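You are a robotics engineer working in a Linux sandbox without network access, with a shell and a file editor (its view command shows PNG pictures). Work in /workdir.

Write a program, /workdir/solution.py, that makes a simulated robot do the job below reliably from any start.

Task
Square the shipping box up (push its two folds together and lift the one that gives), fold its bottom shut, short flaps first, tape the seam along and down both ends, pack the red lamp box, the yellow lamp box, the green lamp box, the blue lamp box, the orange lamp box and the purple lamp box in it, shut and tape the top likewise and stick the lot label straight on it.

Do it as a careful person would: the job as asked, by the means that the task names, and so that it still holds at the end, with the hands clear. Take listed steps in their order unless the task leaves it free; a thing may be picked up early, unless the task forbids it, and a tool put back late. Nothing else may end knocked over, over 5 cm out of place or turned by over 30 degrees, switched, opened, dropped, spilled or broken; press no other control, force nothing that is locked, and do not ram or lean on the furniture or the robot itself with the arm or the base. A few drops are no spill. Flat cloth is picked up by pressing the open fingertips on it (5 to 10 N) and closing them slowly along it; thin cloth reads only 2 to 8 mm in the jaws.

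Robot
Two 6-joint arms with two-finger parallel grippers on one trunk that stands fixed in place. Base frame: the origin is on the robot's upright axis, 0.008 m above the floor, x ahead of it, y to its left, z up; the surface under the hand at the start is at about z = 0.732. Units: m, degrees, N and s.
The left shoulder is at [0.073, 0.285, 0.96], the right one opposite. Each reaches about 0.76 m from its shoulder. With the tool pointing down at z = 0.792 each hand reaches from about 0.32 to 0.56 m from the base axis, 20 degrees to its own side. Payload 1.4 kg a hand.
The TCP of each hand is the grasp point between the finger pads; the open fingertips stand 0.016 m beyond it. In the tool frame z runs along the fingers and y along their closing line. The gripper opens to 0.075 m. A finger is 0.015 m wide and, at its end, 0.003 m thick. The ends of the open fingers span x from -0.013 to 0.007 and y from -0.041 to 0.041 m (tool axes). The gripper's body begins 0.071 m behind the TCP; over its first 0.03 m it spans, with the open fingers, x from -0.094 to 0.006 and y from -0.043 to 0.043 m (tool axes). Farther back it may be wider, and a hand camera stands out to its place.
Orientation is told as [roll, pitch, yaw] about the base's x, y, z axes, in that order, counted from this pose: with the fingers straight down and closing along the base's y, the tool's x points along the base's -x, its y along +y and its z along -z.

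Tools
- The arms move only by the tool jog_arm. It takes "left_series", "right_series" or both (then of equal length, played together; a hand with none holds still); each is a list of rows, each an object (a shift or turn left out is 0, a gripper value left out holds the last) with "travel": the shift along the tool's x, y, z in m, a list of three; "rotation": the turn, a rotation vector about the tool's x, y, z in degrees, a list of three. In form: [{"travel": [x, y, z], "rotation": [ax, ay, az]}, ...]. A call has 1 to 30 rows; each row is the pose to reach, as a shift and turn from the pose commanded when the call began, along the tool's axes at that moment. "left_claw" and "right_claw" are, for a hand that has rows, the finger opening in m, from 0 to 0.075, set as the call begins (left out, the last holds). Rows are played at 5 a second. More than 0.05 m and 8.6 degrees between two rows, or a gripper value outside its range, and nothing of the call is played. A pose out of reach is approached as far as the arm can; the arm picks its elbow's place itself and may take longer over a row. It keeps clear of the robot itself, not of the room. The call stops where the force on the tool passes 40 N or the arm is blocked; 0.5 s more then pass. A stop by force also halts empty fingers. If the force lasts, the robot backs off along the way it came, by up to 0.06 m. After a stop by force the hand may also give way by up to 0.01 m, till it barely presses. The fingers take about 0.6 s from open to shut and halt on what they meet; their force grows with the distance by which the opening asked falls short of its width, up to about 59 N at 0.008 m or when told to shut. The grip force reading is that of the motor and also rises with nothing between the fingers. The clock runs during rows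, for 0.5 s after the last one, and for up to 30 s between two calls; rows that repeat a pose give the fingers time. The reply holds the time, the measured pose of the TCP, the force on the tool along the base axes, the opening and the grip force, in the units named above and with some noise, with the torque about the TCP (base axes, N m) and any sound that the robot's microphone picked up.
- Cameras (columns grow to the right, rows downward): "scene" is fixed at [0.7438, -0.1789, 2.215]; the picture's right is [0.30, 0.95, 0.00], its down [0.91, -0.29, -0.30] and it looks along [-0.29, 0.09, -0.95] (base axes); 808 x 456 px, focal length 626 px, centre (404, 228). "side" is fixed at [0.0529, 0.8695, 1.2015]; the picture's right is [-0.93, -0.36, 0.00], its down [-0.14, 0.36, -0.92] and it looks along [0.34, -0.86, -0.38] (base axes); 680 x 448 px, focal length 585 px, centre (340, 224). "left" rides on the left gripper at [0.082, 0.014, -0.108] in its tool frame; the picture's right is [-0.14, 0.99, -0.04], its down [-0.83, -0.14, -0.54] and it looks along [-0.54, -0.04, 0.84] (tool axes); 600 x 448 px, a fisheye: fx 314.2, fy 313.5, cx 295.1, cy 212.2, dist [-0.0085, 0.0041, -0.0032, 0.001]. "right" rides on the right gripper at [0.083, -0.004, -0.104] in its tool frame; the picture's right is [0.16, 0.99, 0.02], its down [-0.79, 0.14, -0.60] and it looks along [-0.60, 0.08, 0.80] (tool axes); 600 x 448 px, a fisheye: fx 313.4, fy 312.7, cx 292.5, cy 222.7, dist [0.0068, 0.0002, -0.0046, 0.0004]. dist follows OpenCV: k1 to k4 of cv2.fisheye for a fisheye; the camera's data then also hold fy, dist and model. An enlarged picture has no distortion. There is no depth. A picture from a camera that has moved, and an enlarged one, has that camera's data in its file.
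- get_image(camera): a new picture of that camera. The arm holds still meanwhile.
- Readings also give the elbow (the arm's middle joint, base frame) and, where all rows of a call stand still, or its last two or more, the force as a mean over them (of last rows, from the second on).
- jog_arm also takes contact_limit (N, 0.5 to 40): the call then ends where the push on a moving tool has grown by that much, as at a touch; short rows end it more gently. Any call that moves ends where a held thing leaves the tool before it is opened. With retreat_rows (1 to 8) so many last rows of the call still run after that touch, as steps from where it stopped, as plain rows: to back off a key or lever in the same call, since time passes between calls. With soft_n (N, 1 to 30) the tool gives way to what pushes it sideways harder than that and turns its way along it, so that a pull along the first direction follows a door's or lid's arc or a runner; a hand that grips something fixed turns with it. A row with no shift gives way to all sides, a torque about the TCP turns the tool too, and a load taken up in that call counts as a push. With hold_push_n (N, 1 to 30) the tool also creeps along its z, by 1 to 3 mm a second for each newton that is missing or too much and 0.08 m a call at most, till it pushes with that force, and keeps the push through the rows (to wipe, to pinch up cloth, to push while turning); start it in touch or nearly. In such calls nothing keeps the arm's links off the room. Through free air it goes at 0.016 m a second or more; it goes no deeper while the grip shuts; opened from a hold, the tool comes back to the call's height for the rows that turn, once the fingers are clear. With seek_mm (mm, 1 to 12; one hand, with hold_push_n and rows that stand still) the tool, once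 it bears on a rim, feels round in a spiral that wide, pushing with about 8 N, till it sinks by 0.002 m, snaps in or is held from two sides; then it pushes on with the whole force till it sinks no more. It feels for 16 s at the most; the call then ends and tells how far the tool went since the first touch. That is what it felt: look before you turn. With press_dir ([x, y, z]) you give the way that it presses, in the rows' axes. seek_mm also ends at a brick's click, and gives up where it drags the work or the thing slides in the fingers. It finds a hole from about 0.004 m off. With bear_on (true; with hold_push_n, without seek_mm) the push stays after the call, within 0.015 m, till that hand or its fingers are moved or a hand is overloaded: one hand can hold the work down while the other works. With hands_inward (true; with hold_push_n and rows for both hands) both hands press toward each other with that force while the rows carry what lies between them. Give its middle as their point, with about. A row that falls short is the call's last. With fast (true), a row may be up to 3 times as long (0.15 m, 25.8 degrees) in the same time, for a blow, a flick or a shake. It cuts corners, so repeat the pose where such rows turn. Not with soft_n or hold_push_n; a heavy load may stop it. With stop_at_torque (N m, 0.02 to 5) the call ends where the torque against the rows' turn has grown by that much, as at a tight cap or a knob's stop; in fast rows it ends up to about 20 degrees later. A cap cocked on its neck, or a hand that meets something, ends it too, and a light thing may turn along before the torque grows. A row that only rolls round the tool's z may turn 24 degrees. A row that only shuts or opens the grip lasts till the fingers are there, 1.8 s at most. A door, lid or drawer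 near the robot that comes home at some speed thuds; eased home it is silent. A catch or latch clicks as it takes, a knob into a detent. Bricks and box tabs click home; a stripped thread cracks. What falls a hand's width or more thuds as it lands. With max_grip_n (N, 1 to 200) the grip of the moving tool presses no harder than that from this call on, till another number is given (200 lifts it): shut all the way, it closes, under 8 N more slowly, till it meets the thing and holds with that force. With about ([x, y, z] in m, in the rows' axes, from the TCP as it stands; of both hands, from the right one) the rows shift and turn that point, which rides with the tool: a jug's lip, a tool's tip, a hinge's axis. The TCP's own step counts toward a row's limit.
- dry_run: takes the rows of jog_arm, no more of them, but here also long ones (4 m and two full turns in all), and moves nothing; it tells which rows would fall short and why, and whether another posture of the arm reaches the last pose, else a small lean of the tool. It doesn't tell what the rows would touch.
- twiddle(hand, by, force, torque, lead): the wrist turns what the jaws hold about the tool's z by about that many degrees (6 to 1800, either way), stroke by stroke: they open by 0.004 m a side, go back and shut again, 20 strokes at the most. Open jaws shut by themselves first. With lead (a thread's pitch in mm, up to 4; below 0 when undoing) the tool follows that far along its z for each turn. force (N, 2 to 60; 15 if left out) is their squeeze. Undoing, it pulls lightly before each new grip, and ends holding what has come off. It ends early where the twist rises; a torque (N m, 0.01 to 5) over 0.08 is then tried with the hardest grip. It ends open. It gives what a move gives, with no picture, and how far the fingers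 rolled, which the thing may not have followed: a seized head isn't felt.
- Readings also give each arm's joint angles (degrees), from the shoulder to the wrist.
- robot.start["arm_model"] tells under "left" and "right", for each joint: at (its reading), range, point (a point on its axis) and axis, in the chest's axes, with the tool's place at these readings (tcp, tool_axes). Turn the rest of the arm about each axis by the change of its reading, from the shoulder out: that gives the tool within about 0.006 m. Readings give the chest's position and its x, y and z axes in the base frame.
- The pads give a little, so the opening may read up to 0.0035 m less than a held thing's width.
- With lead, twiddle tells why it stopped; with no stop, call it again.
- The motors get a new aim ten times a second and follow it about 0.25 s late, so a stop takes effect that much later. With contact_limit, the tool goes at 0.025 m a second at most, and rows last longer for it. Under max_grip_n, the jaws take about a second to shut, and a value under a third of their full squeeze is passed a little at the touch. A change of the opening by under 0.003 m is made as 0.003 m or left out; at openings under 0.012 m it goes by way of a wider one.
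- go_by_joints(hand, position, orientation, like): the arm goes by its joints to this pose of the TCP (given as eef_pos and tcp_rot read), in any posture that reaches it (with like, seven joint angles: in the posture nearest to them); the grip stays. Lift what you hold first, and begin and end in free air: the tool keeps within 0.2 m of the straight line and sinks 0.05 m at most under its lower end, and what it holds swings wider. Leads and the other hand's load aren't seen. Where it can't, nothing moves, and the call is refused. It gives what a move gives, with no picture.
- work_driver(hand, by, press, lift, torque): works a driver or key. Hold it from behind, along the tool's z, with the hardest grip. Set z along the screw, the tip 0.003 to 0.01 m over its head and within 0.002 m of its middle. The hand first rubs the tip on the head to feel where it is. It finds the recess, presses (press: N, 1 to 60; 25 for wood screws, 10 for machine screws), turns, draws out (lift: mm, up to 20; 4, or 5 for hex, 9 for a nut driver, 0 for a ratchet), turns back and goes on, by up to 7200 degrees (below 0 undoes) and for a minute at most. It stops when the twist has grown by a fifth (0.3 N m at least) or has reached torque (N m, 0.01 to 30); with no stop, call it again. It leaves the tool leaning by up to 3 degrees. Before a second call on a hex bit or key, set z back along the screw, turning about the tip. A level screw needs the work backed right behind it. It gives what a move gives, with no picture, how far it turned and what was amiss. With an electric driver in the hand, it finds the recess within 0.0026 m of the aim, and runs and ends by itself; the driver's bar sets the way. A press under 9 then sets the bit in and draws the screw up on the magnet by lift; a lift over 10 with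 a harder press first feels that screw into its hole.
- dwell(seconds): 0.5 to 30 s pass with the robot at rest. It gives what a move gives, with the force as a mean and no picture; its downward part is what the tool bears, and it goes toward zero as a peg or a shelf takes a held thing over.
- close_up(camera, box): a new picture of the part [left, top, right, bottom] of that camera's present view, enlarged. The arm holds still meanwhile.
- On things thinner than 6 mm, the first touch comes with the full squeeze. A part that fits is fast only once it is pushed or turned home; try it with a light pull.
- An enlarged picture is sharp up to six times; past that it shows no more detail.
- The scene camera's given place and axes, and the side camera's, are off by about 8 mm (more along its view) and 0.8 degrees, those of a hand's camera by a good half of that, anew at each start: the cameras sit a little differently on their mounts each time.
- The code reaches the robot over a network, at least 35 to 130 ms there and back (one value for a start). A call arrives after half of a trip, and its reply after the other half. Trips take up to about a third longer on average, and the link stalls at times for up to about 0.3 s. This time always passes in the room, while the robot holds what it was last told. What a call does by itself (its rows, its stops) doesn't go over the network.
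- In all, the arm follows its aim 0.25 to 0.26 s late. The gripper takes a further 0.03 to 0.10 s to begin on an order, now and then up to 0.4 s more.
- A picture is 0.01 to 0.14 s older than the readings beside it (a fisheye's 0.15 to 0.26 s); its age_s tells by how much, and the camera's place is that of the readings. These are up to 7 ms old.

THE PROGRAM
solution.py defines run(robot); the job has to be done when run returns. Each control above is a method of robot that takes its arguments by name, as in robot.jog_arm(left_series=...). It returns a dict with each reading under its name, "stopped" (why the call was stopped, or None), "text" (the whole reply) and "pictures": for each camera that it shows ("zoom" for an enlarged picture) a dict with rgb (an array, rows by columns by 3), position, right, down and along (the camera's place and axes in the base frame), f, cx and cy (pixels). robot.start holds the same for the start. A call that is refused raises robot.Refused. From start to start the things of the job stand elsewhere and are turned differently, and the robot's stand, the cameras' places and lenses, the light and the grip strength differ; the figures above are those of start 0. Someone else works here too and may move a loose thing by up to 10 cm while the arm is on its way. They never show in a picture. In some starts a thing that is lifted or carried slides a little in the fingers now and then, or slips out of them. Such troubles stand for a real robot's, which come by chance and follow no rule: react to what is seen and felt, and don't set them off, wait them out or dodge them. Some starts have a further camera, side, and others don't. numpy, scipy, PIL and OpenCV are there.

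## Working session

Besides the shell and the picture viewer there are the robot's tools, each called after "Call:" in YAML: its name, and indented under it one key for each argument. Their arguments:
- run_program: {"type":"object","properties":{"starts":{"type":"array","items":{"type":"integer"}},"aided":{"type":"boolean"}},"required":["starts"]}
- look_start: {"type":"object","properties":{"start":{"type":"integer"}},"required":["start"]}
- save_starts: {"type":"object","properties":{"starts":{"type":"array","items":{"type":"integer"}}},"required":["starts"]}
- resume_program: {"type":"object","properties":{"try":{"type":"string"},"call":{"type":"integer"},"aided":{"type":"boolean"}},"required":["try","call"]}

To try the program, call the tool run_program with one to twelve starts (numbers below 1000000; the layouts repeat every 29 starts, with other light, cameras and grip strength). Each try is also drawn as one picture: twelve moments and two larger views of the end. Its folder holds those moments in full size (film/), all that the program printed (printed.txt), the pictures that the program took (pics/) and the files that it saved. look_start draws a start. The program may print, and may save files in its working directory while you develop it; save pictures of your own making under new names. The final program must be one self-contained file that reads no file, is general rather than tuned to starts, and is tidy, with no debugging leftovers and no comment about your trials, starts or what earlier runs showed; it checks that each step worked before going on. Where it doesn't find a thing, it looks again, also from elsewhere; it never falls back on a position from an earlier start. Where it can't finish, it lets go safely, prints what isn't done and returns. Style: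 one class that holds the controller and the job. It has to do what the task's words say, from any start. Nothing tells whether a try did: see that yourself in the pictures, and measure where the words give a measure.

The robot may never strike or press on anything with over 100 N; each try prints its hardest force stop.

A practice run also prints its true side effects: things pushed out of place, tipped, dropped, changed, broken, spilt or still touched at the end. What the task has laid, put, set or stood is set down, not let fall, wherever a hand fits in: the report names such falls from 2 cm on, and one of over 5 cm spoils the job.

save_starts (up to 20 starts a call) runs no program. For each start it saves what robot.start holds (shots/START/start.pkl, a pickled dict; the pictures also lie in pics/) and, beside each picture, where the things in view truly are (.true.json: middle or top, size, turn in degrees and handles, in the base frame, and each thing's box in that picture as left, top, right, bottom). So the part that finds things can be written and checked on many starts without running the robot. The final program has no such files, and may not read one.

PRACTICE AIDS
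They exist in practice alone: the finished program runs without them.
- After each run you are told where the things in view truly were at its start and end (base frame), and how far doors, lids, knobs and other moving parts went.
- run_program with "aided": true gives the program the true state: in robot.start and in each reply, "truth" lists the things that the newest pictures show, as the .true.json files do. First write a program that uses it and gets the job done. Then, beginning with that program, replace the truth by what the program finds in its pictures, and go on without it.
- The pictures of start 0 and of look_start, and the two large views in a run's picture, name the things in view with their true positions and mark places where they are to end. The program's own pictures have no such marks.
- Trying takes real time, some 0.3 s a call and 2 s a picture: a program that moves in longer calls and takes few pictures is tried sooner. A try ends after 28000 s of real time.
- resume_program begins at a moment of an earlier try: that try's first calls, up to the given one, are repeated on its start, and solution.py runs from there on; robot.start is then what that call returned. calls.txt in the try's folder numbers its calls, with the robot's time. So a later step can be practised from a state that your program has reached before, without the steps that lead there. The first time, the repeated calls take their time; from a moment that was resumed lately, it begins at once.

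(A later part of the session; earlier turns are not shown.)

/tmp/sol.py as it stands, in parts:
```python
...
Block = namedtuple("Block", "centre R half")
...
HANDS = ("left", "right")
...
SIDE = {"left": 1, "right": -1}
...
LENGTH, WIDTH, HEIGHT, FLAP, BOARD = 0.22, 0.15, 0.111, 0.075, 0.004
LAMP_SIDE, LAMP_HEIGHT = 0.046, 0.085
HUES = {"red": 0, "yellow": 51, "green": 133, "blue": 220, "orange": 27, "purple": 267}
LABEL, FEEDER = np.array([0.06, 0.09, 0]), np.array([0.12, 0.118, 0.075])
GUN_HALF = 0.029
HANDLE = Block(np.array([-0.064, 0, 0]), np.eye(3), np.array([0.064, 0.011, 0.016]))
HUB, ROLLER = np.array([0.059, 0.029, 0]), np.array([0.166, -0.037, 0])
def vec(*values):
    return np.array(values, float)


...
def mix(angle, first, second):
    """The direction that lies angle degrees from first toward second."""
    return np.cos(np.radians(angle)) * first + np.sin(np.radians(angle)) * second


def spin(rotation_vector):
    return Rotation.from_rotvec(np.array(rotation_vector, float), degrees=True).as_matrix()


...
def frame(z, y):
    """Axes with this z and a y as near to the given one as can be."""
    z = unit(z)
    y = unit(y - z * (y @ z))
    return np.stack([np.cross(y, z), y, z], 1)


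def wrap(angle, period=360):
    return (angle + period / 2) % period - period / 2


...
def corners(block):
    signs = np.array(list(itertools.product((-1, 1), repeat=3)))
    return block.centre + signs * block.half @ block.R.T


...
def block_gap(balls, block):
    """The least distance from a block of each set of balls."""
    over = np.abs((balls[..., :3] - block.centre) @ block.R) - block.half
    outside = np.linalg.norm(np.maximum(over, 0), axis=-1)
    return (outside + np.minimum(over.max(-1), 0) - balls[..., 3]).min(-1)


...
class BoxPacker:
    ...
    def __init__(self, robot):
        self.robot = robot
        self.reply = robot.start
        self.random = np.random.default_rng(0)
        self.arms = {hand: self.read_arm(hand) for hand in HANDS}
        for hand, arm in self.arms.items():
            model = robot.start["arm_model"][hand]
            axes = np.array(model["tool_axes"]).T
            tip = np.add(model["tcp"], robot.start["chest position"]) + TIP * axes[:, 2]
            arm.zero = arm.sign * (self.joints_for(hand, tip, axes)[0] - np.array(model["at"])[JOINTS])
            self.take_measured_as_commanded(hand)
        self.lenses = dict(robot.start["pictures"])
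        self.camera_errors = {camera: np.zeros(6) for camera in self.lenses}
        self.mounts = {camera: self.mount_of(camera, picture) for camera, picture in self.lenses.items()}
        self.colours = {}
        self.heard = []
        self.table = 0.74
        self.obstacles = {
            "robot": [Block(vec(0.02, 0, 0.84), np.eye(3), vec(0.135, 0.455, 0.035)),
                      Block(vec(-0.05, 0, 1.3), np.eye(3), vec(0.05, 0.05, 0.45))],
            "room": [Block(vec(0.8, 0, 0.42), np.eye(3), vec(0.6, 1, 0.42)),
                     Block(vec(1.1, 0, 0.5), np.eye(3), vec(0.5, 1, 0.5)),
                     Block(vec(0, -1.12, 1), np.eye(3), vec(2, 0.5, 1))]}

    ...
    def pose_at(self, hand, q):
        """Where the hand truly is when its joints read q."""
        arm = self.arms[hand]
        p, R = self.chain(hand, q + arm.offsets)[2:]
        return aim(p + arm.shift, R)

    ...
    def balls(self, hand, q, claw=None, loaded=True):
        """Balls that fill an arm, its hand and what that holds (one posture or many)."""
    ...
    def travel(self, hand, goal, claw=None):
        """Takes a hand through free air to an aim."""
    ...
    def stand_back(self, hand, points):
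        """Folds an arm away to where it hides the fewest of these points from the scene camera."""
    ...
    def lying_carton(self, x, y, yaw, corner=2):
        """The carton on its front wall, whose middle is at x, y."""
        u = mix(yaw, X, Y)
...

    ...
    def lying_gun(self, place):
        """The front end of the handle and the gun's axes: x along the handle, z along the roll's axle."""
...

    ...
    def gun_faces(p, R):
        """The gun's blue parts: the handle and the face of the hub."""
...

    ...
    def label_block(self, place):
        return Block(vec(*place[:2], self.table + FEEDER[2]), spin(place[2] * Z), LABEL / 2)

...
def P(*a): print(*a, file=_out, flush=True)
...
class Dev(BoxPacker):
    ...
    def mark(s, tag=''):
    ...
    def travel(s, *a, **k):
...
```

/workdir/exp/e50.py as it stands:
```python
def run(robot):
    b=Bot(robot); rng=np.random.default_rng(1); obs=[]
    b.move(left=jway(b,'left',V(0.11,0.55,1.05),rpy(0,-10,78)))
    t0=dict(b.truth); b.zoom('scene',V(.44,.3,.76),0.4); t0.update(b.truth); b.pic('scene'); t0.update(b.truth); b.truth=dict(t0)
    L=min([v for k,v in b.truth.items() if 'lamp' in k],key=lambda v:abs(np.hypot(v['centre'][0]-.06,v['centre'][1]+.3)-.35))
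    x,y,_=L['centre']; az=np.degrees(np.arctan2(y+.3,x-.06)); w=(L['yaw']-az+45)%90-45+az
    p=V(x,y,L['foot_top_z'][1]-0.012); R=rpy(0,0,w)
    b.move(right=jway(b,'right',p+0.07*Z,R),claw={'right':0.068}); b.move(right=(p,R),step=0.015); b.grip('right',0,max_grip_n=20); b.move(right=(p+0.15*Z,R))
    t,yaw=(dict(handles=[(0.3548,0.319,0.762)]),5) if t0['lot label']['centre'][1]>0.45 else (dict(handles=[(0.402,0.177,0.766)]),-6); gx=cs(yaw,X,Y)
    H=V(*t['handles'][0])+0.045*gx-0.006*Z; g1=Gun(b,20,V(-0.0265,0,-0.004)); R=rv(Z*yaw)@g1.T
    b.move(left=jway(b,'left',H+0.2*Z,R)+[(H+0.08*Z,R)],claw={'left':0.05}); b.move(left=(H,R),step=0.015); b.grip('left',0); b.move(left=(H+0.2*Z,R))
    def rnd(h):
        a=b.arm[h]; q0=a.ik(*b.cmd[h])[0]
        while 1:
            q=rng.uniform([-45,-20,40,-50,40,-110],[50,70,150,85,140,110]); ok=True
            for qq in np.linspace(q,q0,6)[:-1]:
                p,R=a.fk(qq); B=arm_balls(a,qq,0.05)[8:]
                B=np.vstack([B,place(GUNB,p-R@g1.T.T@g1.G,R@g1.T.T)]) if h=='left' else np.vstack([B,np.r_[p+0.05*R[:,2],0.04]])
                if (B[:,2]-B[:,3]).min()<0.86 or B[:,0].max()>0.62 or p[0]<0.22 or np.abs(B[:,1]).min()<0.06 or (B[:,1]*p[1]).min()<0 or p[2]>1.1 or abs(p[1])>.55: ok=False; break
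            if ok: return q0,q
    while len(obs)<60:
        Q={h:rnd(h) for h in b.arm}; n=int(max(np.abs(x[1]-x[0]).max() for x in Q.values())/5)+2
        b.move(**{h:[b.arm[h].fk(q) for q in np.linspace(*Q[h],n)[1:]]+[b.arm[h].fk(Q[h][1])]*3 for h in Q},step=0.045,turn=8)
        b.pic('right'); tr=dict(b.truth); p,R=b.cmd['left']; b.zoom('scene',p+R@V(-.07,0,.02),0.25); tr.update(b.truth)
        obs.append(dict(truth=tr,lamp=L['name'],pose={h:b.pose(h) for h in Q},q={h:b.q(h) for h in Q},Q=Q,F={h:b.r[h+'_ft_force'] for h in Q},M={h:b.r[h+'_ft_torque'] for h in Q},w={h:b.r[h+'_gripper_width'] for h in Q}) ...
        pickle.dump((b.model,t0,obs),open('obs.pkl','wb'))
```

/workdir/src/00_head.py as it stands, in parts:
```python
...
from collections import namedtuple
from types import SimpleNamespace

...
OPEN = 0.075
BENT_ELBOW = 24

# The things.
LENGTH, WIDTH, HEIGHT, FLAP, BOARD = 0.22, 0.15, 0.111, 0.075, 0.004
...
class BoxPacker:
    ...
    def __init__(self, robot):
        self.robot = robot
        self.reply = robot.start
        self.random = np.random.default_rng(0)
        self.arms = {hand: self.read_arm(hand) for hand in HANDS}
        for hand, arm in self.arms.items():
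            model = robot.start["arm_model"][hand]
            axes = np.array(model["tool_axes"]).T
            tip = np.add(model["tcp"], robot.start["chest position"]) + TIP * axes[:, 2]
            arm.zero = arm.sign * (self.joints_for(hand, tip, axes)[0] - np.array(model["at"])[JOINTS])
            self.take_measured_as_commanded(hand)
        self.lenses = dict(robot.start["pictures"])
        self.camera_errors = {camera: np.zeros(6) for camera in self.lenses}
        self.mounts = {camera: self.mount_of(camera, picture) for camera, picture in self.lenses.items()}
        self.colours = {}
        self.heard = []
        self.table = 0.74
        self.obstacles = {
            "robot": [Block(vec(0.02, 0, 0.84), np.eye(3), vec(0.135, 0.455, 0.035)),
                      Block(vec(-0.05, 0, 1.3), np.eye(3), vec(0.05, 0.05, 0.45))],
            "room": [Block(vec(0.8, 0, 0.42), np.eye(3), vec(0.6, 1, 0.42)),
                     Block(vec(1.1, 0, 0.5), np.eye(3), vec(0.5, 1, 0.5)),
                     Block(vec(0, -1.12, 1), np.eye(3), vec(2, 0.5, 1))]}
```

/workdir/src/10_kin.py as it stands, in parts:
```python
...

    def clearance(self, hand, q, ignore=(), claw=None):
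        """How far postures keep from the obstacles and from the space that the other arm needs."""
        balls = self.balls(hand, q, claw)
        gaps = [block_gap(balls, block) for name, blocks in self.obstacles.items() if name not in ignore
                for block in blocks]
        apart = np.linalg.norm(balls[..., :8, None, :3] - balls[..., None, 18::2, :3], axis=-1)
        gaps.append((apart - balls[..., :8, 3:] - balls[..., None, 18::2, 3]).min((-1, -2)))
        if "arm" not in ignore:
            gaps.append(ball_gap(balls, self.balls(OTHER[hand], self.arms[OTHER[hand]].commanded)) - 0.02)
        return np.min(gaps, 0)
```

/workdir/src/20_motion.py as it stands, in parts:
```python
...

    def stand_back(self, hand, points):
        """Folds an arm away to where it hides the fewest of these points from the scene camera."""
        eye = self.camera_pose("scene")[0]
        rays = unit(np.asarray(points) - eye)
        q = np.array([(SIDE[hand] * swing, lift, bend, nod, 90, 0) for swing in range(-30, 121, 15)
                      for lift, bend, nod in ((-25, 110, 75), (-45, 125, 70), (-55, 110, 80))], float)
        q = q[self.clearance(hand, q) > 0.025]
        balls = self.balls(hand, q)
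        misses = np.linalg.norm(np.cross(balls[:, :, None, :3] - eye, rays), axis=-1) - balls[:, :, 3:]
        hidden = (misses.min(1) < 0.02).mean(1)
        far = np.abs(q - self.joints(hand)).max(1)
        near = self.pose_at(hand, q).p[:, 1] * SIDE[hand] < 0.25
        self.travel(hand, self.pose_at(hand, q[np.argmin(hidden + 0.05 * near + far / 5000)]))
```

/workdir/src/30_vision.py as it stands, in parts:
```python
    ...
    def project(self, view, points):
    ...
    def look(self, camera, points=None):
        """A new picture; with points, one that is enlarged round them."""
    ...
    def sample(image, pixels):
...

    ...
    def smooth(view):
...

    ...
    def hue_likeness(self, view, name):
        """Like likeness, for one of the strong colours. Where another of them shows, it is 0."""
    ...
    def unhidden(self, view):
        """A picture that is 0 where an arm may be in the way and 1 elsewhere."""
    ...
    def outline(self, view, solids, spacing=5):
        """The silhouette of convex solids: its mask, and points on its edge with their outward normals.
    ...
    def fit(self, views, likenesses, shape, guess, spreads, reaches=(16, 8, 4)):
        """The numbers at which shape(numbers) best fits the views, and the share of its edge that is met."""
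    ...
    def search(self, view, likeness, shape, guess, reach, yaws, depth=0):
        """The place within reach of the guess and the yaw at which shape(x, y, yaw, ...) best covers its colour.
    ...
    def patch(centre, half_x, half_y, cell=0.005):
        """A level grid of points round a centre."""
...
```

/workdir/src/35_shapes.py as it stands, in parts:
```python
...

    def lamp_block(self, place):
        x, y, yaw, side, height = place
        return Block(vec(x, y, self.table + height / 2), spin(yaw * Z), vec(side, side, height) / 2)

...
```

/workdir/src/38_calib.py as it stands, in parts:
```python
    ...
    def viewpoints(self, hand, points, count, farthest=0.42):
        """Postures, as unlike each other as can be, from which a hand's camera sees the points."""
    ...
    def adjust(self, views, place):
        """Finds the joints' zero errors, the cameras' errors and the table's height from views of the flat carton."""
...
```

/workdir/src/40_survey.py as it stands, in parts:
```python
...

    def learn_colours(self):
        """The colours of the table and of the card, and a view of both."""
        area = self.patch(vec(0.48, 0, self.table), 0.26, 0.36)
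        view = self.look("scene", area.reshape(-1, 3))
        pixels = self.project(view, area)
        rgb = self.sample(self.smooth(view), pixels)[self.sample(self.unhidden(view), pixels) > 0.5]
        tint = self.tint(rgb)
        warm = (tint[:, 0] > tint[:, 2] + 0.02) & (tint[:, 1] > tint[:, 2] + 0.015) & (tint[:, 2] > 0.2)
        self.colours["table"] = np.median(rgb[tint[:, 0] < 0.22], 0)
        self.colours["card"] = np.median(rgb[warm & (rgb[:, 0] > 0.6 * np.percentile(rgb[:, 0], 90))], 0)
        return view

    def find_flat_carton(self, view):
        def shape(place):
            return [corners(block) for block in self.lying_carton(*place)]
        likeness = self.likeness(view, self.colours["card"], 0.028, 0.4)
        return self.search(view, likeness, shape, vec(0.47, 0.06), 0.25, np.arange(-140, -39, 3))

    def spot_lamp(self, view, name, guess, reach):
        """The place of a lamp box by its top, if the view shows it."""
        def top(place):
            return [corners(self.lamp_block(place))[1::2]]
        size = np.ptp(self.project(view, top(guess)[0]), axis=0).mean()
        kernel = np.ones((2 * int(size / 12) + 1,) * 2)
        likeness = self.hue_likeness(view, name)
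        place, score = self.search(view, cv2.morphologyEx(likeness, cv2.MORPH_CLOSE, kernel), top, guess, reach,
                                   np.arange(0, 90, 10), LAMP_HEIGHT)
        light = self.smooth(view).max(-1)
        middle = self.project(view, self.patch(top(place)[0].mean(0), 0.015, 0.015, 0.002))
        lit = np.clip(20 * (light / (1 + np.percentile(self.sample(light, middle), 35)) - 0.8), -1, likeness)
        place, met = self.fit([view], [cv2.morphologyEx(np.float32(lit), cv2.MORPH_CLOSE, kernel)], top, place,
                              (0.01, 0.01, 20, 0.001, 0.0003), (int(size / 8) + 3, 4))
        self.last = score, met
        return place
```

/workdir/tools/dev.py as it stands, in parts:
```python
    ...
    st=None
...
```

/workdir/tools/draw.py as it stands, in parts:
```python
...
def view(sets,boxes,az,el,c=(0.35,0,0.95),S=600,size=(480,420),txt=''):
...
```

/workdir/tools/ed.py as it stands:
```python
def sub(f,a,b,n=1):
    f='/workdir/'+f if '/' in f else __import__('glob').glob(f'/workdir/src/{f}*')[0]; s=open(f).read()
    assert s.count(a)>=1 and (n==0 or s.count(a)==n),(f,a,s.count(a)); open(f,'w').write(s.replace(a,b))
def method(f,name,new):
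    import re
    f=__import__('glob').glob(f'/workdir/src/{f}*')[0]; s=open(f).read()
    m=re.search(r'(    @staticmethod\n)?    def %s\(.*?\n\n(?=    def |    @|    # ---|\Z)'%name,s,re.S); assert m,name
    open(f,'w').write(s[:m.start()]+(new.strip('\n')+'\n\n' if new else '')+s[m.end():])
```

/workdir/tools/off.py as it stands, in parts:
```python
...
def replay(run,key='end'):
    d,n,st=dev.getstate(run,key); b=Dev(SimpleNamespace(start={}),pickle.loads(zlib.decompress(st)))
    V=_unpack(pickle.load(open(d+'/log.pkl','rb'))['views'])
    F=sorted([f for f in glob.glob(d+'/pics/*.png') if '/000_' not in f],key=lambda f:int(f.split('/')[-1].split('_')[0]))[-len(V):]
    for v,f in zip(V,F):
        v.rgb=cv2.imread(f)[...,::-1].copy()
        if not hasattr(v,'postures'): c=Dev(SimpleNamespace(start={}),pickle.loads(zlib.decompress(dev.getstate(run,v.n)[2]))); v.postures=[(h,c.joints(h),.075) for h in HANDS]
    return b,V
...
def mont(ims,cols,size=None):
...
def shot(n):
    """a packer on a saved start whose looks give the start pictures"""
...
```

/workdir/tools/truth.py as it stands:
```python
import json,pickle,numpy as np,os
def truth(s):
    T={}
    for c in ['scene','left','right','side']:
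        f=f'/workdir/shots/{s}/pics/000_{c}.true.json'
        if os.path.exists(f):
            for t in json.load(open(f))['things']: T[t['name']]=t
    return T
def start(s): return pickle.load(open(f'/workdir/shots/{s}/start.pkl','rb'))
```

```bash
cd /workdir && ./py - <<'EOF'
from ed import *
sub('40','''        self.last = score, met
        return place
''','''        return place if score > 0.55 and met > 0.55 else None
''')
method('40','learn_colours','''
    def learn_card_colour(self, view):
        pixels = self.project(view, self.patch(vec(0.48, 0, self.table), 0.26, 0.36))
        rgb = self.sample(self.smooth(view), pixels)[self.sample(self.unhidden(view), pixels) > 0.5]
        tint = self.tint(rgb)
        warm = (tint[:, 0] > tint[:, 2] + 0.02) & (tint[:, 1] > tint[:, 2] + 0.015) & (tint[:, 2] > 0.2)
        self.card = dict.fromkeys(self.lenses, np.median(rgb[warm & (rgb[:, 0] > 0.6 * np.percentile(rgb[:, 0], 90))], 0))
''')
method('40','find_flat_carton','''
    def spot_flat_carton(self, view, guess, reach):
        def shape(place):
            return [corners(block) for block in self.lying_carton(*place)]
        likeness = self.likeness(view, self.card[view.camera], 0.028, 0.4)
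        place, score = self.search(view, likeness, shape, guess, reach, np.arange(-150, -29, 3))
        place, met = self.fit([view], [likeness], self.flat_faces, place, (0.02, 0.02, 5))
        self.last = score, met
        return place if score > 0.4 and met > 0.5 else None

    def spot_gun(self, view, guess, reach):
        def shape(place):
            return self.gun_faces(*self.lying_gun(place))
        likeness = np.where(self.hue_likeness(view, "blue") > 0, np.float32(1), np.float32(-1))
        place, score = self.search(view, likeness, shape, guess, reach, np.arange(-180, 180, 6))
        place, met = self.fit([view], [likeness], shape, place, (0.01, 0.01, 10), (8, 4))
        self.last = score, met
        return place if score > 0.5 and met > 0.5 else None

    def spot_label(self, view, guess, reach):
        def shape(place):
            return [corners(self.label_block(place))]
        size = np.ptp(self.project(view, shape(guess)[0]), axis=0).mean()
        likeness = self.likeness(view, self.card[view.camera] * PAPER, 0.03, 0.45)
        likeness = cv2.morphologyEx(likeness, cv2.MORPH_CLOSE, np.ones((2 * int(size / 14) + 1,) * 2))
        place, score = self.search(view, likeness, shape, guess, reach, np.arange(-180, 0, 6))
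        place, met = self.fit([view], [likeness], shape, place, (0.01, 0.01, 10, 0.001), (8, 4))
        self.last = score, met
        return place if score > 0.5 and met > 0.55 else None
''')
sub('35','self.table + FEEDER[2]), spin','self.table + place[3]), spin')
sub('00','GUN_HALF = 0.029','PAPER = np.array([1.08, 1.14, 1.3])  # its colour against that of the card\nGUN_HALF = 0.029')
sub('00','        self.colours = {}\n','        self.card = {}\n')
sub('38','self.colours["card"]','self.card[view.camera]',2)
EOF
sed -i 's/^    V=_unpack(pickle/    if not hasattr(b,"card"): b.card=dict.fromkeys(b.lenses,b.colours["card"])\n&/' tools/off.py; rm /tmp/cal_*
cat > /tmp/c3.py <<'EOF'
from off import *
import time
ims=[]
for n in range(40):
    b=shot(n); v=b.look('scene'); b.learn_card_colour(v); o=[]
    f=b.spot_flat_carton(v,vec(.47,.06,0),.25); o+=[np.round(b.last,2)]
    g=b.spot_gun(v,vec(.45,.33,0),.28); o+=[np.round(b.last,2)]
    l=b.spot_label(v,vec(.46,.48,0,.075),.25); o+=[np.round(b.last,2)]; t=b.truth.get('lot label')
    if l is not None:
        c=np.percentile(b.sample(b.smooth(v),b.project(v,b.patch(b.label_block(l).centre,.02,.02))).reshape(-1,3),70,axis=0); o+=[(c/b.card['scene']).round(2),t and ((1000*(l[:2]-t['centre'][:2])).round(),round(wrap(l[2]-t['yaw'],180)))]
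    print(n,*o)
EOF
./py /tmp/c3.py
```

```text
0 [0.88 0.83] [0.76 0.73] [0.83 1.  ] [1.04 1.11 1.33] (array([-14., -14.]), 1)
1 [0.84 1.  ] [0.73 0.45] [0.81 0.9 ] [0.98 1.06 1.26] (array([ 4., 15.]), 0)
2 [0.91 1.04] [0.85 0.9 ] [0.87 1.  ] [1.13 1.22 1.43] (array([ 2., -5.]), 0)
3 [0.87 1.  ] [0.8 0.9] [0.84 1.  ] [1.13 1.23 1.44] (array([ 8., -3.]), -1)
4 [0.69 0.98] [0.83 0.71] [0.88 1.  ] [1.05 1.12 1.31] (array([-4., 22.]), 0)
5 [0.86 0.97] [0.82 1.  ] [0.56 0.96] [0.78 0.85 0.99] (array([  6., -19.]), 0)
6 [0.94 0.93] [0.81 0.95] [0.89 0.96] [1.09 1.16 1.38] (array([ -5., -19.]), -1)
7 [0.73 0.93] [0.8 1. ] [0.88 0.96] [1.   1.07 1.24] (array([ -2., -15.]), 1)
8 [0.75 0.96] [0.83 0.85] [0.86 1.  ] [1.1  1.17 1.36] (array([-11.,   1.]), 0)
9 [0.92 0.98] [0.8  0.65] [0.84 1.  ] [1.19 1.25 1.47] (array([-3., 25.]), 1)
10 [0.74 1.01] [0.84 0.57] [0.88 1.  ] [1.1  1.18 1.39] (array([-13., -11.]), 1)
11 [0.79 1.06] [0.83 1.  ] [0.88 0.96] [0.97 1.05 1.24] (array([-10., -28.]), -1)
12 [0.73 0.96] [0.48 0.  ] [0.81 1.  ] [1.12 1.2  1.42] (array([ 7., 26.]), 0)
13 [0.81 0.97] [0.89 0.69] [0.9  0.97] [1.11 1.22 1.44] (array([5., 5.]), 0)
14 [0.86 0.96] [0.78 0.7 ] [0.88 1.  ] [0.99 1.07 1.23] (array([8., 8.]), 0)
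15 [0.82 0.96] [0.69 0.5 ] [0.82 0.85] [1.06 1.15 1.37] (array([ 5., 21.]), 1)
16 [0.54 1.02] [0.84 0.6 ] [0.87 0.96] [1.02 1.1  1.28] (array([ 0., 10.]), 0)
17 [0.84 0.96] [0.8  0.58] [0.9 1. ] [1.12 1.22 1.42] (array([12.,  0.]), 0)
18 [0.71 0.93] [0.84 0.92] [0.87 0.97] [1.1  1.18 1.37] (array([10.,  4.]), 0)
19 [0.71 1.  ] [0.83 1.  ] [0.87 0.96] [0.99 1.08 1.29] (array([21.,  3.]), 1)
20 [0.56 0.96] [0.82 0.59] [0.87 0.93] [1.13 1.23 1.42] (array([-12.,   7.]), -1)
21 [0.91 0.85] [0.86 0.64] [0.87 1.  ] [1.16 1.24 1.45] (array([ 7., 23.]), 0)
22 [0.85 1.  ] [0.82 0.62] [0.86 1.  ] [1.06 1.13 1.31] (array([20.,  7.]), 0)
23 [0.82 0.99] [0.47 0.  ] [0.85 1.  ] [1.   1.08 1.23] (array([-1.,  6.]), 1)
24 [0.86 1.03] [0.81 0.55] [0.86 1.  ] [1.17 1.24 1.41] (array([-13., -10.]), 1)
25 [0.81 0.95] [0.84 0.8 ] [0.84 1.  ] [1.49 1.59 1.89] (array([20., -1.]), 0)
26 [0.58 1.  ] [0.89 0.77] [0.87 1.  ] [1.14 1.21 1.4 ] (array([-0., 21.]), 0)
27 [0.93 0.65] [0.83 0.74] [0.88 1.  ] [1.06 1.13 1.33] (array([-6., 14.]), 0)
28 [0.93 0.8 ] [0.83 0.58] [0.89 1.  ] [1.11 1.19 1.37] (array([-1., -3.]), 0)
29 [0.93 0.99] [0.87 1.  ] [0.86 1.  ] [1.07 1.15 1.33] (array([9., 2.]), 0)
30 [0.73 1.  ] [0.73 0.9 ] [0.87 1.  ] [0.94 1.01 1.19] (array([ 4., 15.]), 1)
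31 [0.93 0.87] [0.81 0.95] [0.84 1.  ] [1.15 1.24 1.43] (array([-10.,  -5.]), 0)
32 [0.88 0.99] [0.86 0.88] [0.89 1.  ] [1.07 1.15 1.34] (array([-8.,  2.]), 1)
33 [0.63 1.  ] [0.86 0.76] [0.89 1.  ] [1.03 1.1  1.31] (array([-6., 26.]), -1)
34 [0.68 0.98] [0.85 0.95] [0.32 0.45]
35 [0.71 0.96] [0.65 0.6 ] [0.79 1.  ] [1.06 1.15 1.33] (array([32., 10.]), 0)
36 [0.65 1.01] [0.76 1.  ] [0.88 0.96] [1.09 1.17 1.39] (array([  9., -15.]), 0)
37 [0.87 0.87] [0.83 0.71] [0.85 1.  ] [1.08 1.15 1.35] (array([-1.,  3.]), 1)
38 [0.91 0.96] [0.81 0.9 ] [0.84 1.  ] [1.15 1.25 1.47] (array([-9.,  9.]), 1)
39 [0.9  0.95] [0.81 0.74] [0.86 1.  ] [1.09 1.17 1.33] (array([-30.,   1.]), 2)
```

```bash
cd /workdir && ./py - <<'EOF'
from ed import *
method('30','hue_likeness','''
    def hues(self, view):
        """A view's hue, saturation and value, and the table's hue in it."""
        hue, saturation, value = np.moveaxis(cv2.cvtColor(self.smooth(view) / 255, cv2.COLOR_RGB2HSV), -1, 0)
        table = np.median(np.r_[185, hue[(hue > 150) & (hue < 214) & (saturation > 0.55) & (value > 0.2)]])
        return hue, saturation, value, table

    def hue_likeness(self, view, name):
        """Like likeness, for one of the strong colours. Where another of them shows, it is 0."""
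        hue, saturation, value, table = self.hues(view)
        strong = np.min([(saturation - 0.33) / 0.05, (value - 0.13) / 0.03, np.abs(hue - table) / 2 - 3.5], 0)
        fits = {other: np.clip(np.minimum(strong, 4 - np.abs(wrap(hue - middle)) / 3), -1, 1)
                for other, middle in HUES.items()}
        return np.float32(np.maximum(fits.pop(name), np.minimum(np.max(list(fits.values()), 0), 0)))
''')
EOF
cat > /tmp/c5.py <<'EOF'
from off import *
ims=[]
for n in range(30):
    b=shot(n); v=b.look('scene'); b.learn_card_colour(v)
    grid=b.patch(vec(0.6,0,b.table),0.5,1.0); px=b.project(v,grid)
    hue,sat,val,th=b.hues(v); bare=b.sample(np.float32((abs(hue-th)<12)&(sat>.35)&(val>.06)),px)>.5; seen=b.sample(b.unhidden(v),px)>.5
    bare=cv2.morphologyEx(np.uint8(bare&seen),cv2.MORPH_OPEN,np.ones((3,3)))
    im=b.sample(v.rgb,px)[...,::-1].copy(); im[bare>0]=(90,160,90); im[~seen]//=3
    pts=np.argwhere(bare)[:,::-1].astype(np.int32); r=cv2.minAreaRect(pts); cv2.polylines(im,[np.int32(cv2.boxPoints(r))],True,(0,0,255)); 
    im=im[::-1,::-1].copy(); cv2.putText(im,str(n),(3,195),0,.5,(255,255,255)); ims.append(im)
mont(ims,5)
EOF
./py /tmp/c5.py
```

```text
(no output)
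```

View /workdir/view/a.png

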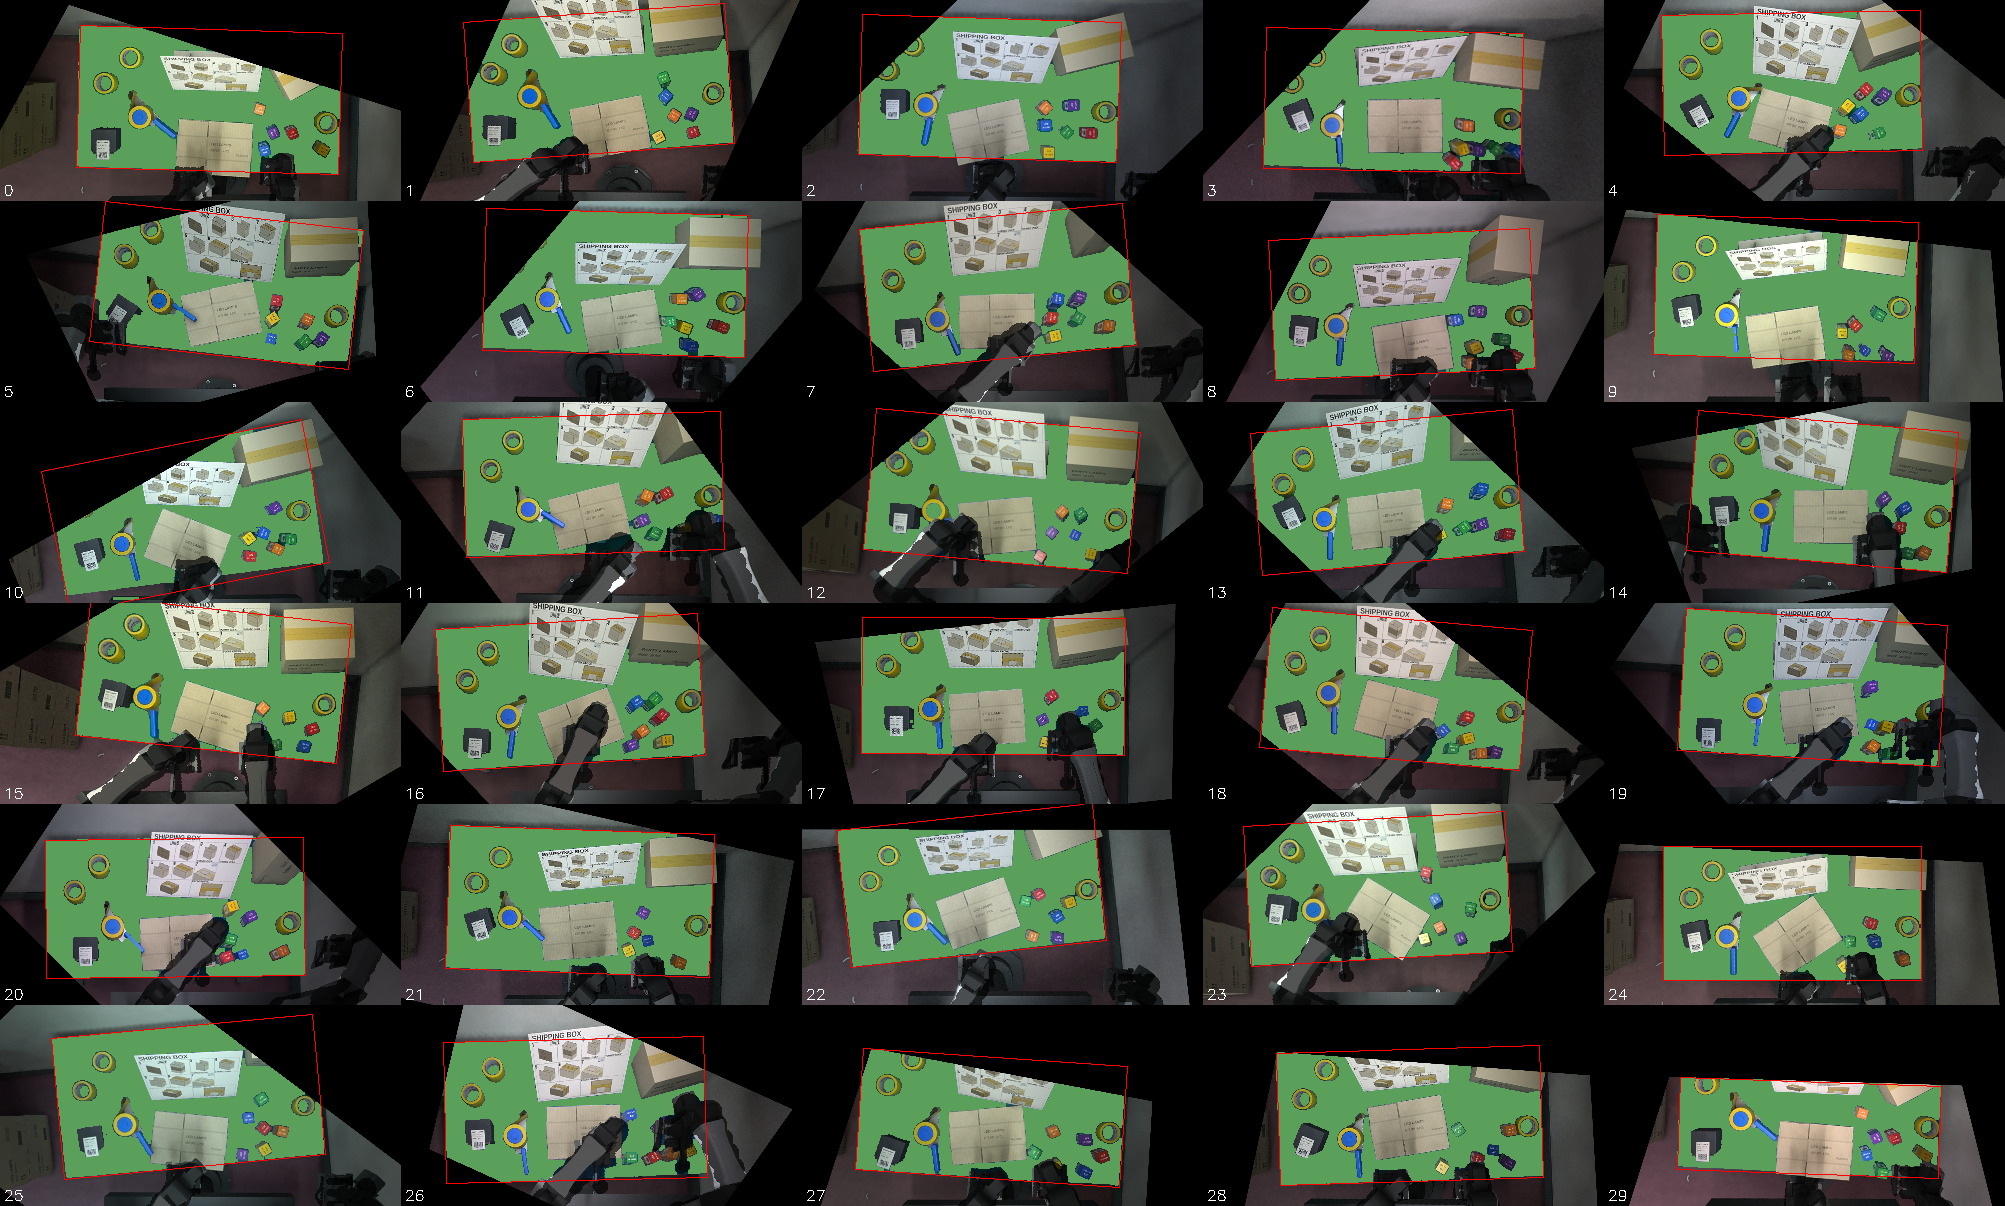

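```bash
cd /workdir && sed -i '/self.last = score, met/d' src/40_survey.py && ./py - <<'EOF'
from ed import *
sub('00','BENT_ELBOW = 24\n','BENT_ELBOW = 24\nMAP_CORNER, MAP_CELL = np.array([0, -1]), 0.005\n')
sub('00','        self.table = 0.74\n','        self.table = 0.74\n        self.clutter = []\n        self.inland = None\n        self.places = {}\n')
sub('10','''        apart = np.linalg.norm(balls[..., :8''','''        for field, height in self.clutter:
            above = np.maximum(balls[..., 2] - self.table - height, 0)
            gaps.append((np.hypot(self.on_map(field, balls), above) - balls[..., 3]).min(-1))
        apart = np.linalg.norm(balls[..., :8''')
sub('10','    def clearance(self','''    @staticmethod
    def on_map(field, points):
        cells = np.clip(np.round((points[..., :2] - MAP_CORNER) / MAP_CELL).astype(int), 0, np.array(field.shape) - 1)
        return field[cells[..., 0], cells[..., 1]]

    def clearance(self''')
sub('38','''        return self.likeness(view, np.median(rgb, 0) if len(rgb) > 20 else self.card[view.camera], 0.028, 0.4)
''','''        if len(rgb) > 20:
            self.card[view.camera] = np.median(rgb, 0)
        return self.likeness(view, self.card[view.camera], 0.028, 0.4)
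''')
sub('35','    def lamp_block(self','''    @staticmethod
    def gun_blocks(p, R):
        parts = [HANDLE, Block(vec(0.138, -0.008, 0), spin(-35 * Z), vec(0.055, 0.022, GUN_HALF)),
                 Block(HUB, np.eye(3), vec(0.055, 0.04, GUN_HALF)), Block(HUB, np.eye(3), vec(0.04, 0.055, GUN_HALF))]
        return [Block(p + R @ part.centre, R @ part.R, part.half) for part in parts]

    def lamp_block(self''')
EOF
cat >> src/38_calib.py <<'EOF'
    def calibrate(self):
        """Brings both arms and their cameras into line with the scene camera."""
        guess, reach = vec(0.47, 0.06, 0), 0.25
        for _ in range(3):
            place = self.locate("carton", "left", guess, reach)
            u = mix(place[2], X, Y)
            sheet = Block(vec(*place[:2], self.table) + WIDTH / 2 * u, frame(Z, np.cross(Z, u)), vec(0.16, 0.11, 0))
            around = corners(sheet._replace(half=1.45 * sheet.half))
            views = [self.look("scene", around)]
            for hand in HANDS:
                for q in self.viewpoints(hand, corners(sheet), 8):
                    self.travel(hand, self.pose_at(hand, q))
                    views.append(self.look(hand))
                self.stand_back(hand)
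            place, met = self.adjust(views, place)
            guess, reach = self.locate("carton", "left", place, 0.12), 0.12
            if met > 0.6 and np.linalg.norm((guess - place) * (1, 1, 0.003)) < 0.005:
                return
        raise RuntimeError("the cameras don't agree on where the carton lies")

EOF
cat >> src/40_survey.py <<'EOF'
    def looks(self, hand, area, near):
        """Views of an area: as things stand, with the arm out of the way, and from its hand."""
        if near:
            yield self.look(hand)
        yield self.look("scene", area)
        self.stand_back(hand, area)
        yield self.look("scene", area)
        for q in self.viewpoints(hand, (area + 2 * area.mean(0)) / 3, 4, 0.35):
            self.travel(hand, self.pose_at(hand, q))
            yield self.look(hand)

    def locate(self, name, hand, guess=None, reach=0.13, near=False):
        """Finds a thing that lies within reach of where it was last seen, or of a guess."""
        spot, size = {"carton": (self.spot_flat_carton, 0.2), "gun": (self.spot_gun, 0.08),
                      "label": (self.spot_label, 0.04)}.get(name, (partial(self.spot_lamp, name), 0.02))
        guess = self.places[name] if guess is None else guess
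        area = self.patch(vec(*guess[:2], self.table + 0.05), reach + size, reach + size, (reach + size) / 2)
        for view in self.looks(hand, area.reshape(-1, 3), near):
            place = spot(view, guess, reach)
            if place is not None:
                return self.note(name, place)
        raise RuntimeError(f"the {name}{' lamp box' * (name in HUES)} isn't to be seen")

    def note(self, name, place):
        """Keeps a thing's place in mind, also as an obstacle."""
        self.places[name] = place
        if name == "carton":
            self.obstacles[name] = self.lying_carton(*place)
        elif name == "gun":
            self.obstacles[name] = self.gun_blocks(*self.lying_gun(place))
        else:
            self.obstacles[name] = [self.lamp_block(place) if name in HUES else self.label_block(place)]
        return place

    def map_table(self, views):
        """Maps the table's top and what stands on it besides the things of the job."""
        def distances(mask):
            return MAP_CELL * cv2.distanceTransform(np.uint8(~mask), cv2.DIST_L2, 5)

        def wide_parts(mask, *size):
            return cv2.morphologyEx(np.uint8(mask), cv2.MORPH_OPEN, np.ones(size)) > 0

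        grid = self.patch(vec(*(MAP_CORNER + (0.6, 1)), self.table), 0.6, 1, MAP_CELL)
        bare, covered = np.zeros((2,) + grid.shape[:2], bool)
        for view in views:
            pixels = self.project(view, grid)
            hue, saturation, value, table = self.hues(view)
            things = self.outline(view, [corners(block._replace(half=block.half + 0.015))
                                         for name in self.places if name != "label" for block in self.obstacles[name]])[0]
            seen = self.unhidden(view)
            bare |= self.sample(seen * (np.abs(hue - table) < 12) * (saturation > 0.35) * (value > 0.06), pixels) > 0.5
            covered |= self.sample(seen * (1 - things), pixels) > 0.5
        rim = cv2.convexHull(np.int32(np.argwhere(wide_parts(bare & (grid[..., 0] > 0.2), 5, 5))[:, ::-1]))
        top = cv2.fillConvexPoly(np.zeros(bare.shape, np.uint8), rim, 1) > 0
        low = wide_parts(top & covered & ~bare, 3, 3)
        tall = wide_parts(low | (~top & (grid[..., 0] > 0.7)), 11, 45)
        self.inland, self.clutter = distances(~top), [(distances(low), FEEDER[2]), (distances(tall), 0.27)]
        R = spin(-wrap(cv2.minAreaRect(rim)[2], 90) * Z)
        wall = (grid[top] @ R[:, 1]).min() - 0.04
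        self.obstacles["room"] = [Block((wall - 0.5) * R[:, 1] + Z, R, vec(2, 0.5, 1))]
        self.obstacles["table"] = [Block(vec(0.8, 0, self.table - 0.5), np.eye(3), vec(0.6, 1, 0.5))]

    def survey(self):
        """Finds everything that the job needs."""
        for hand in HANDS:
            self.stand_back(hand)
        self.learn_card_colour(self.look("scene"))
        self.calibrate()
        self.locate("gun", "left", vec(0.46, 0.33, 0), 0.26)
        self.locate("label", "left", vec(0.46, 0.48, 0, FEEDER[2]), 0.24)
        for name in HUES:
            self.locate(name, "right", vec(0.5, -0.34, 0, LAMP_SIDE, LAMP_HEIGHT), 0.3)
        self.map_table([self.look("scene")])

EOF
./py - <<'EOF'
from ed import *
sub('00','from types import','from functools import partial\nfrom types import')
sub('40','def spot_lamp(self, view, name, guess','def spot_lamp(self, name, view, guess')
sub('20','''    def stand_back(self, hand, points):
        """Folds an arm away to where it hides the fewest of these points from the scene camera."""
''','''    def stand_back(self, hand, points=None):
        """Folds an arm away to where it hides the least of the table, or of these points, from the scene camera."""
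        if points is None:
            points = self.patch(vec(0.5, 0, self.table), 0.22, 0.55, 0.055).reshape(-1, 3)
''')
EOF
cat > dev/d2.py <<'EOF'
def main(s):
    s.survey(); s.mark('surveyed')
    P('table',round(s.table,4),min(t['foot_top_z'][0] for t in s.truth.values() if 'foot_top_z' in t))
    for k,p in s.places.items():
        t=s.truth.get({'carton':'shipping box','gun':'tape gun','label':'lot label'}.get(k,k+' lamp box'))
        P(k,p.round(3),t and ((1000*(p[:2]-t['centre'][:2])).round(),round(wrap(p[2]-t['yaw'],90),1)))
EOF
./py tools/dev.py d2 && timeout 200 ./py tools/dry2.py 3 | tail -12; cat exp/e7.py | cut -c1-260; cat exp/e12.py | cut -c1-260
```

```text
ABORT ~~~^^^^^^
  File "/workdir/solution.py", line 450, in stand_back
    self.travel(hand, self.pose_at(hand, q[np.argmin(hidden + 0.05 * near + far / 5000)]))
                                           ~~~~~~~~~^^^^^^^^^^^^^^^^^^^^^^^^^^^^^^^^^^^
    return _wrapfunc(a, 'argmin', axis=axis, out=out, **kwds)
    return bound(*args, **kwds)
ValueError: attempt to get argmin of an empty sequence

== [0] t=0 end

def run(robot):
    b=Bot(robot)
    t=b.truth['shipping box inside']; yaw=t['yaw']; u=cs(yaw,X,Y); a=np.cross(Z,u)
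    c=V(*t['top'])+0.049*a; c[2]=b.truth['red lamp box']['foot_top_z'][0]
    def ori(tilt,lean=8): return rv(u*lean)@rv(a*tilt)@frame(-Z,-u)
    def look(): b.zoom('side',c+0.1*Z+0.05*u,0.4); short(b)
    L=c-0.125*u; Rr=c+0.272*u
    b.move(left=tip(L+0.15*Z,ori(-22)),right=tip(Rr+0.15*Z,ori(3,15)),claw={'left':0,'right':0})
    b.move(left=tip(L-0.008*Z,ori(-22)),right=tip(Rr-0.008*Z,ori(3)),step=0.015)
    zl,zr=tp(b,'left')[2],tp(b,'right')[2]; P(c,zl,zr)
    L=c-0.111*u; L[2]=zl; Rr[2]=zr+0.008; goal=Rr.copy()
    for i in range(4):
        b.move(left=b.push('left',*tip(L,ori(-22)),-4*Z+2*u,L),right=tip(goal,ori(3)),step=0.005)
        e=Rr[2]-tp(b,'right')[2]; P('servo',e); goal[2]+=0.7*e
        if abs(e)<0.001: break
    def hold(L,Rr,tl,tr,f,lean,down=3):
        d=unit(Rr-L); return b.push('left',*tip(L,ori(-tl,lean[0])),f*d-down*Z,L),b.push('right',*tip(Rr,ori(tr,lean[1])),-f*d,Rr)
    def play(W,**k): b.move(left=[w[0] for w in W],right=[w[1] for w in W],**k); D=np.linalg.norm(tp(b,'left')-tp(b,'right')); P(b.n,round(D,4),tp(b,'left'),tp(b,'right'),b.r['left_ft_force'],b.r['right_ft_force']); return D
    Rr=L+0.372*u; Rr[2]=zr+0.008
    play([hold(L,Rr,22,3,5,(8,8))],step=0.006)
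    L,Rr=tp(b,'left'),tp(b,'right'); D0=np.linalg.norm(Rr-L); u=unit((Rr-L)*[1,1,0]); Rr=L+D0*cs(9,u,Z)
    D0=play([hold(L,Rr,28,15,6,(8,15))],step=0.008,turn=3)
    for f in [9,12,15,18,21,24,27]:
        D=play([hold(L,Rr,28,15,f,(8,15))],step=0.008,turn=3)
        if D<D0-0.006: break
        D0=D
    P('gave at',f); look()
    H=L+0.223*u+0.003*Z
    def W(th,ph): return hold(H+0.222*cs(180-ph,u,Z)-0.003*Z,H+0.149*cs(th,u,Z),np.interp(ph,[0,15],[28,40]),np.interp(th,[25,90],[15,45]),np.interp(th,[25,60],[6,3]),(np.interp(ph,[0,45],[8,20]),np.interp(th,[25,90],[15,25])),3 if ph==0 else 0)
    for ths in [(25,30,40,50),(60,70,80,88)]: play([W(t,0) for t in ths],step=0.01,turn=4); look()
    for phs in [(5,10,20),(30,40),(30,20,10,0)]: play([W(88,p) for p in phs],step=0.01,turn=4); look()
    b.move(left=tip(L-0.02*u+0.03*Z,ori(-28)),right=tip(H+0.15*Z+0.06*u,ori(45,25)),step=0.01); look()
    b.save()
def run(robot):
    b=Bot(robot); T=0.733
    L=V(0.4657,0.175,0.7294); u=unit(V(0.4815,-0.1902,0.7294)-L); a=np.cross(Z,u)
    def ori(tilt,lean,u=u): return rv(u*lean)@rv(np.cross(Z,u)*tilt)@frame(-Z,-u)
    def hold(L,Rr,tl,tr,f,lean,down=3):
        d=unit(Rr-L); return b.push('left',*tip(L,ori(-tl,lean[0])),f*d-down*Z,L),b.push('right',*tip(Rr,ori(tr,lean[1])),-f*d,Rr)
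    def play(W,**k): b.move(left=[w[0] for w in W],right=[w[1] for w in W],**k); D=np.linalg.norm(tp(b,'left')-tp(b,'right')); P(b.n,round(D,4),tp(b,'left'),tp(b,'right'),b.r['left_ft_force'],b.r['right_ft_force']); return D
    def look(): b.zoom('side',V(0.44,0.03,0.87),0.4); short(b)
    H=L+0.223*u+0.003*Z
    def W(th,ph): return hold(H+0.222*cs(180-ph,u,Z)-0.003*Z,H+0.149*cs(th,u,Z),np.interp(ph,[0,15,40,55],[28,40,40,45]),np.interp(th,[25,90],[15,45])+np.interp(ph,[40,60],[0,5]),np.interp(th,[25,60],[6,3]),(np.interp(ph,[0,45],[8,20]),np.interp(th,[25,90],[15
    for phs in [(45,50),(55,)]: play([W(88,p) for p in phs],step=0.01,turn=4); look()
    b.call('dwell',seconds=6); look()
    for phs in [(50,40,30,20,10,0)]: play([W(88,p) for p in phs],step=0.01,turn=4); look()
    b.move(left=tip(L-0.02*u+0.03*Z,ori(-28,8)),right=tip(H+0.15*Z+0.06*u,ori(45,25)),step=0.01); look()
    b.call('dwell',seconds=6); look()
    b.save()
```

```bash
cd /workdir && cat > /tmp/c6.py <<'EOF'
from off import *
b=shot(3); b.table=.74
for h in HANDS:
  for q in ((30,-25,110,75,90,0),(30,-45,125,70,90,0),(30,-55,110,80,90,0),(0,25,90,65,90,0)):
    q=np.array(q,float); q[0]*=SIDE[h]; B=b.balls(h,q)
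    ap=np.linalg.norm(B[:8,None,:3]-B[None,18::2,:3],axis=-1)-B[:8,3:]-B[None,18::2,3]
    print(h,q,b.clearance(h,q).round(3),ap.min().round(3),[(k,[block_gap(B,x).round(3) for x in v]) for k,v in b.obstacles.items()],b.pose_at(h,q).p)
EOF
./py /tmp/c6.py;  sed -i 's/\[-700:\]/[-1500:]/' tools/harness.py; ./py tools/dev.py d2 && timeout 200 ./py tools/dry2.py 3 | grep line
```

```text
left [ 30. -25. 110.  75.  90.   0.] -0.01 0.042 [('robot', [np.float64(-0.01), np.float64(0.207)]), ('room', [np.float64(0.096), np.float64(0.318), np.float64(0.748)])] [0.2276 0.2033 1.0245]
left [ 30. -45. 125.  70.  90.   0.] -0.01 0.008 [('robot', [np.float64(-0.01), np.float64(0.19)]), ('room', [np.float64(0.096), np.float64(0.361), np.float64(0.777)])] [0.1936 0.2229 1.0043]
left [ 30. -55. 110.  80.  90.   0.] -0.01 0.032 [('robot', [np.float64(-0.01), np.float64(0.187)]), ('room', [np.float64(0.096), np.float64(0.422), np.float64(0.809)])] [0.164  0.24   1.0887]
left [ 0. 25. 90. 65. 90.  0.] -0.01 0.113 [('robot', [np.float64(-0.01), np.float64(0.218)]), ('room', [np.float64(0.053), np.float64(0.094), np.float64(0.86)])] [0.395  0.3001 0.8939]
right [-30. -25. 110.  75.  90.   0.] -0.01 0.042 [('robot', [np.float64(-0.01), np.float64(0.156)]), ('room', [np.float64(0.096), np.float64(0.318), np.float64(0.148)])] [ 0.2276 -0.3967  1.0245]
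right [-30. -45. 125.  70.  90.   0.] -0.01 0.008 [('robot', [np.float64(-0.01), np.float64(0.117)]), ('room', [np.float64(0.096), np.float64(0.361), np.float64(0.176)])] [ 0.1935 -0.3771  1.0044]
right [-30. -55. 110.  80.  90.   0.] -0.01 0.032 [('robot', [np.float64(-0.01), np.float64(0.1)]), ('room', [np.float64(0.096), np.float64(0.422), np.float64(0.209)])] [ 0.164  -0.36    1.0888]
right [-0. 25. 90. 65. 90.  0.] -0.01 0.113 [('robot', [np.float64(-0.01), np.float64(0.217)]), ('room', [np.float64(0.053), np.float64(0.094), np.float64(0.26)])] [ 0.395  -0.2999  0.8938]
  File "/workdir/solution.py", line 978, in run
  File "/workdir/solution.py", line 983, in main
  File "/workdir/solution.py", line 899, in survey
  File "/workdir/solution.py", line 450, in stand_back
```

```bash
cd /workdir && ./py - <<'EOF'
from ed import *
sub('10','gaps = [block_gap(balls, block) for','gaps = [block_gap(balls[..., 2:, :], block) for')
sub('20','(-45, 125, 70), (-55, 110, 80)','(-40, 112, 72), (-55, 108, 78)')
EOF
sed -i 's/\[-1500:\]/[-900:]/' tools/harness.py; ./py tools/dev.py d2 && time timeout 300 ./py tools/dry2.py 3 | tail -5
```

```text
    raise RuntimeError("the cameras don't agree on where the carton lies")
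RuntimeError: the cameras don't agree on where the carton lies

== [164] t=164 end

real	0m33.203s
user	0m32.278s
sys	0m0.912s
```

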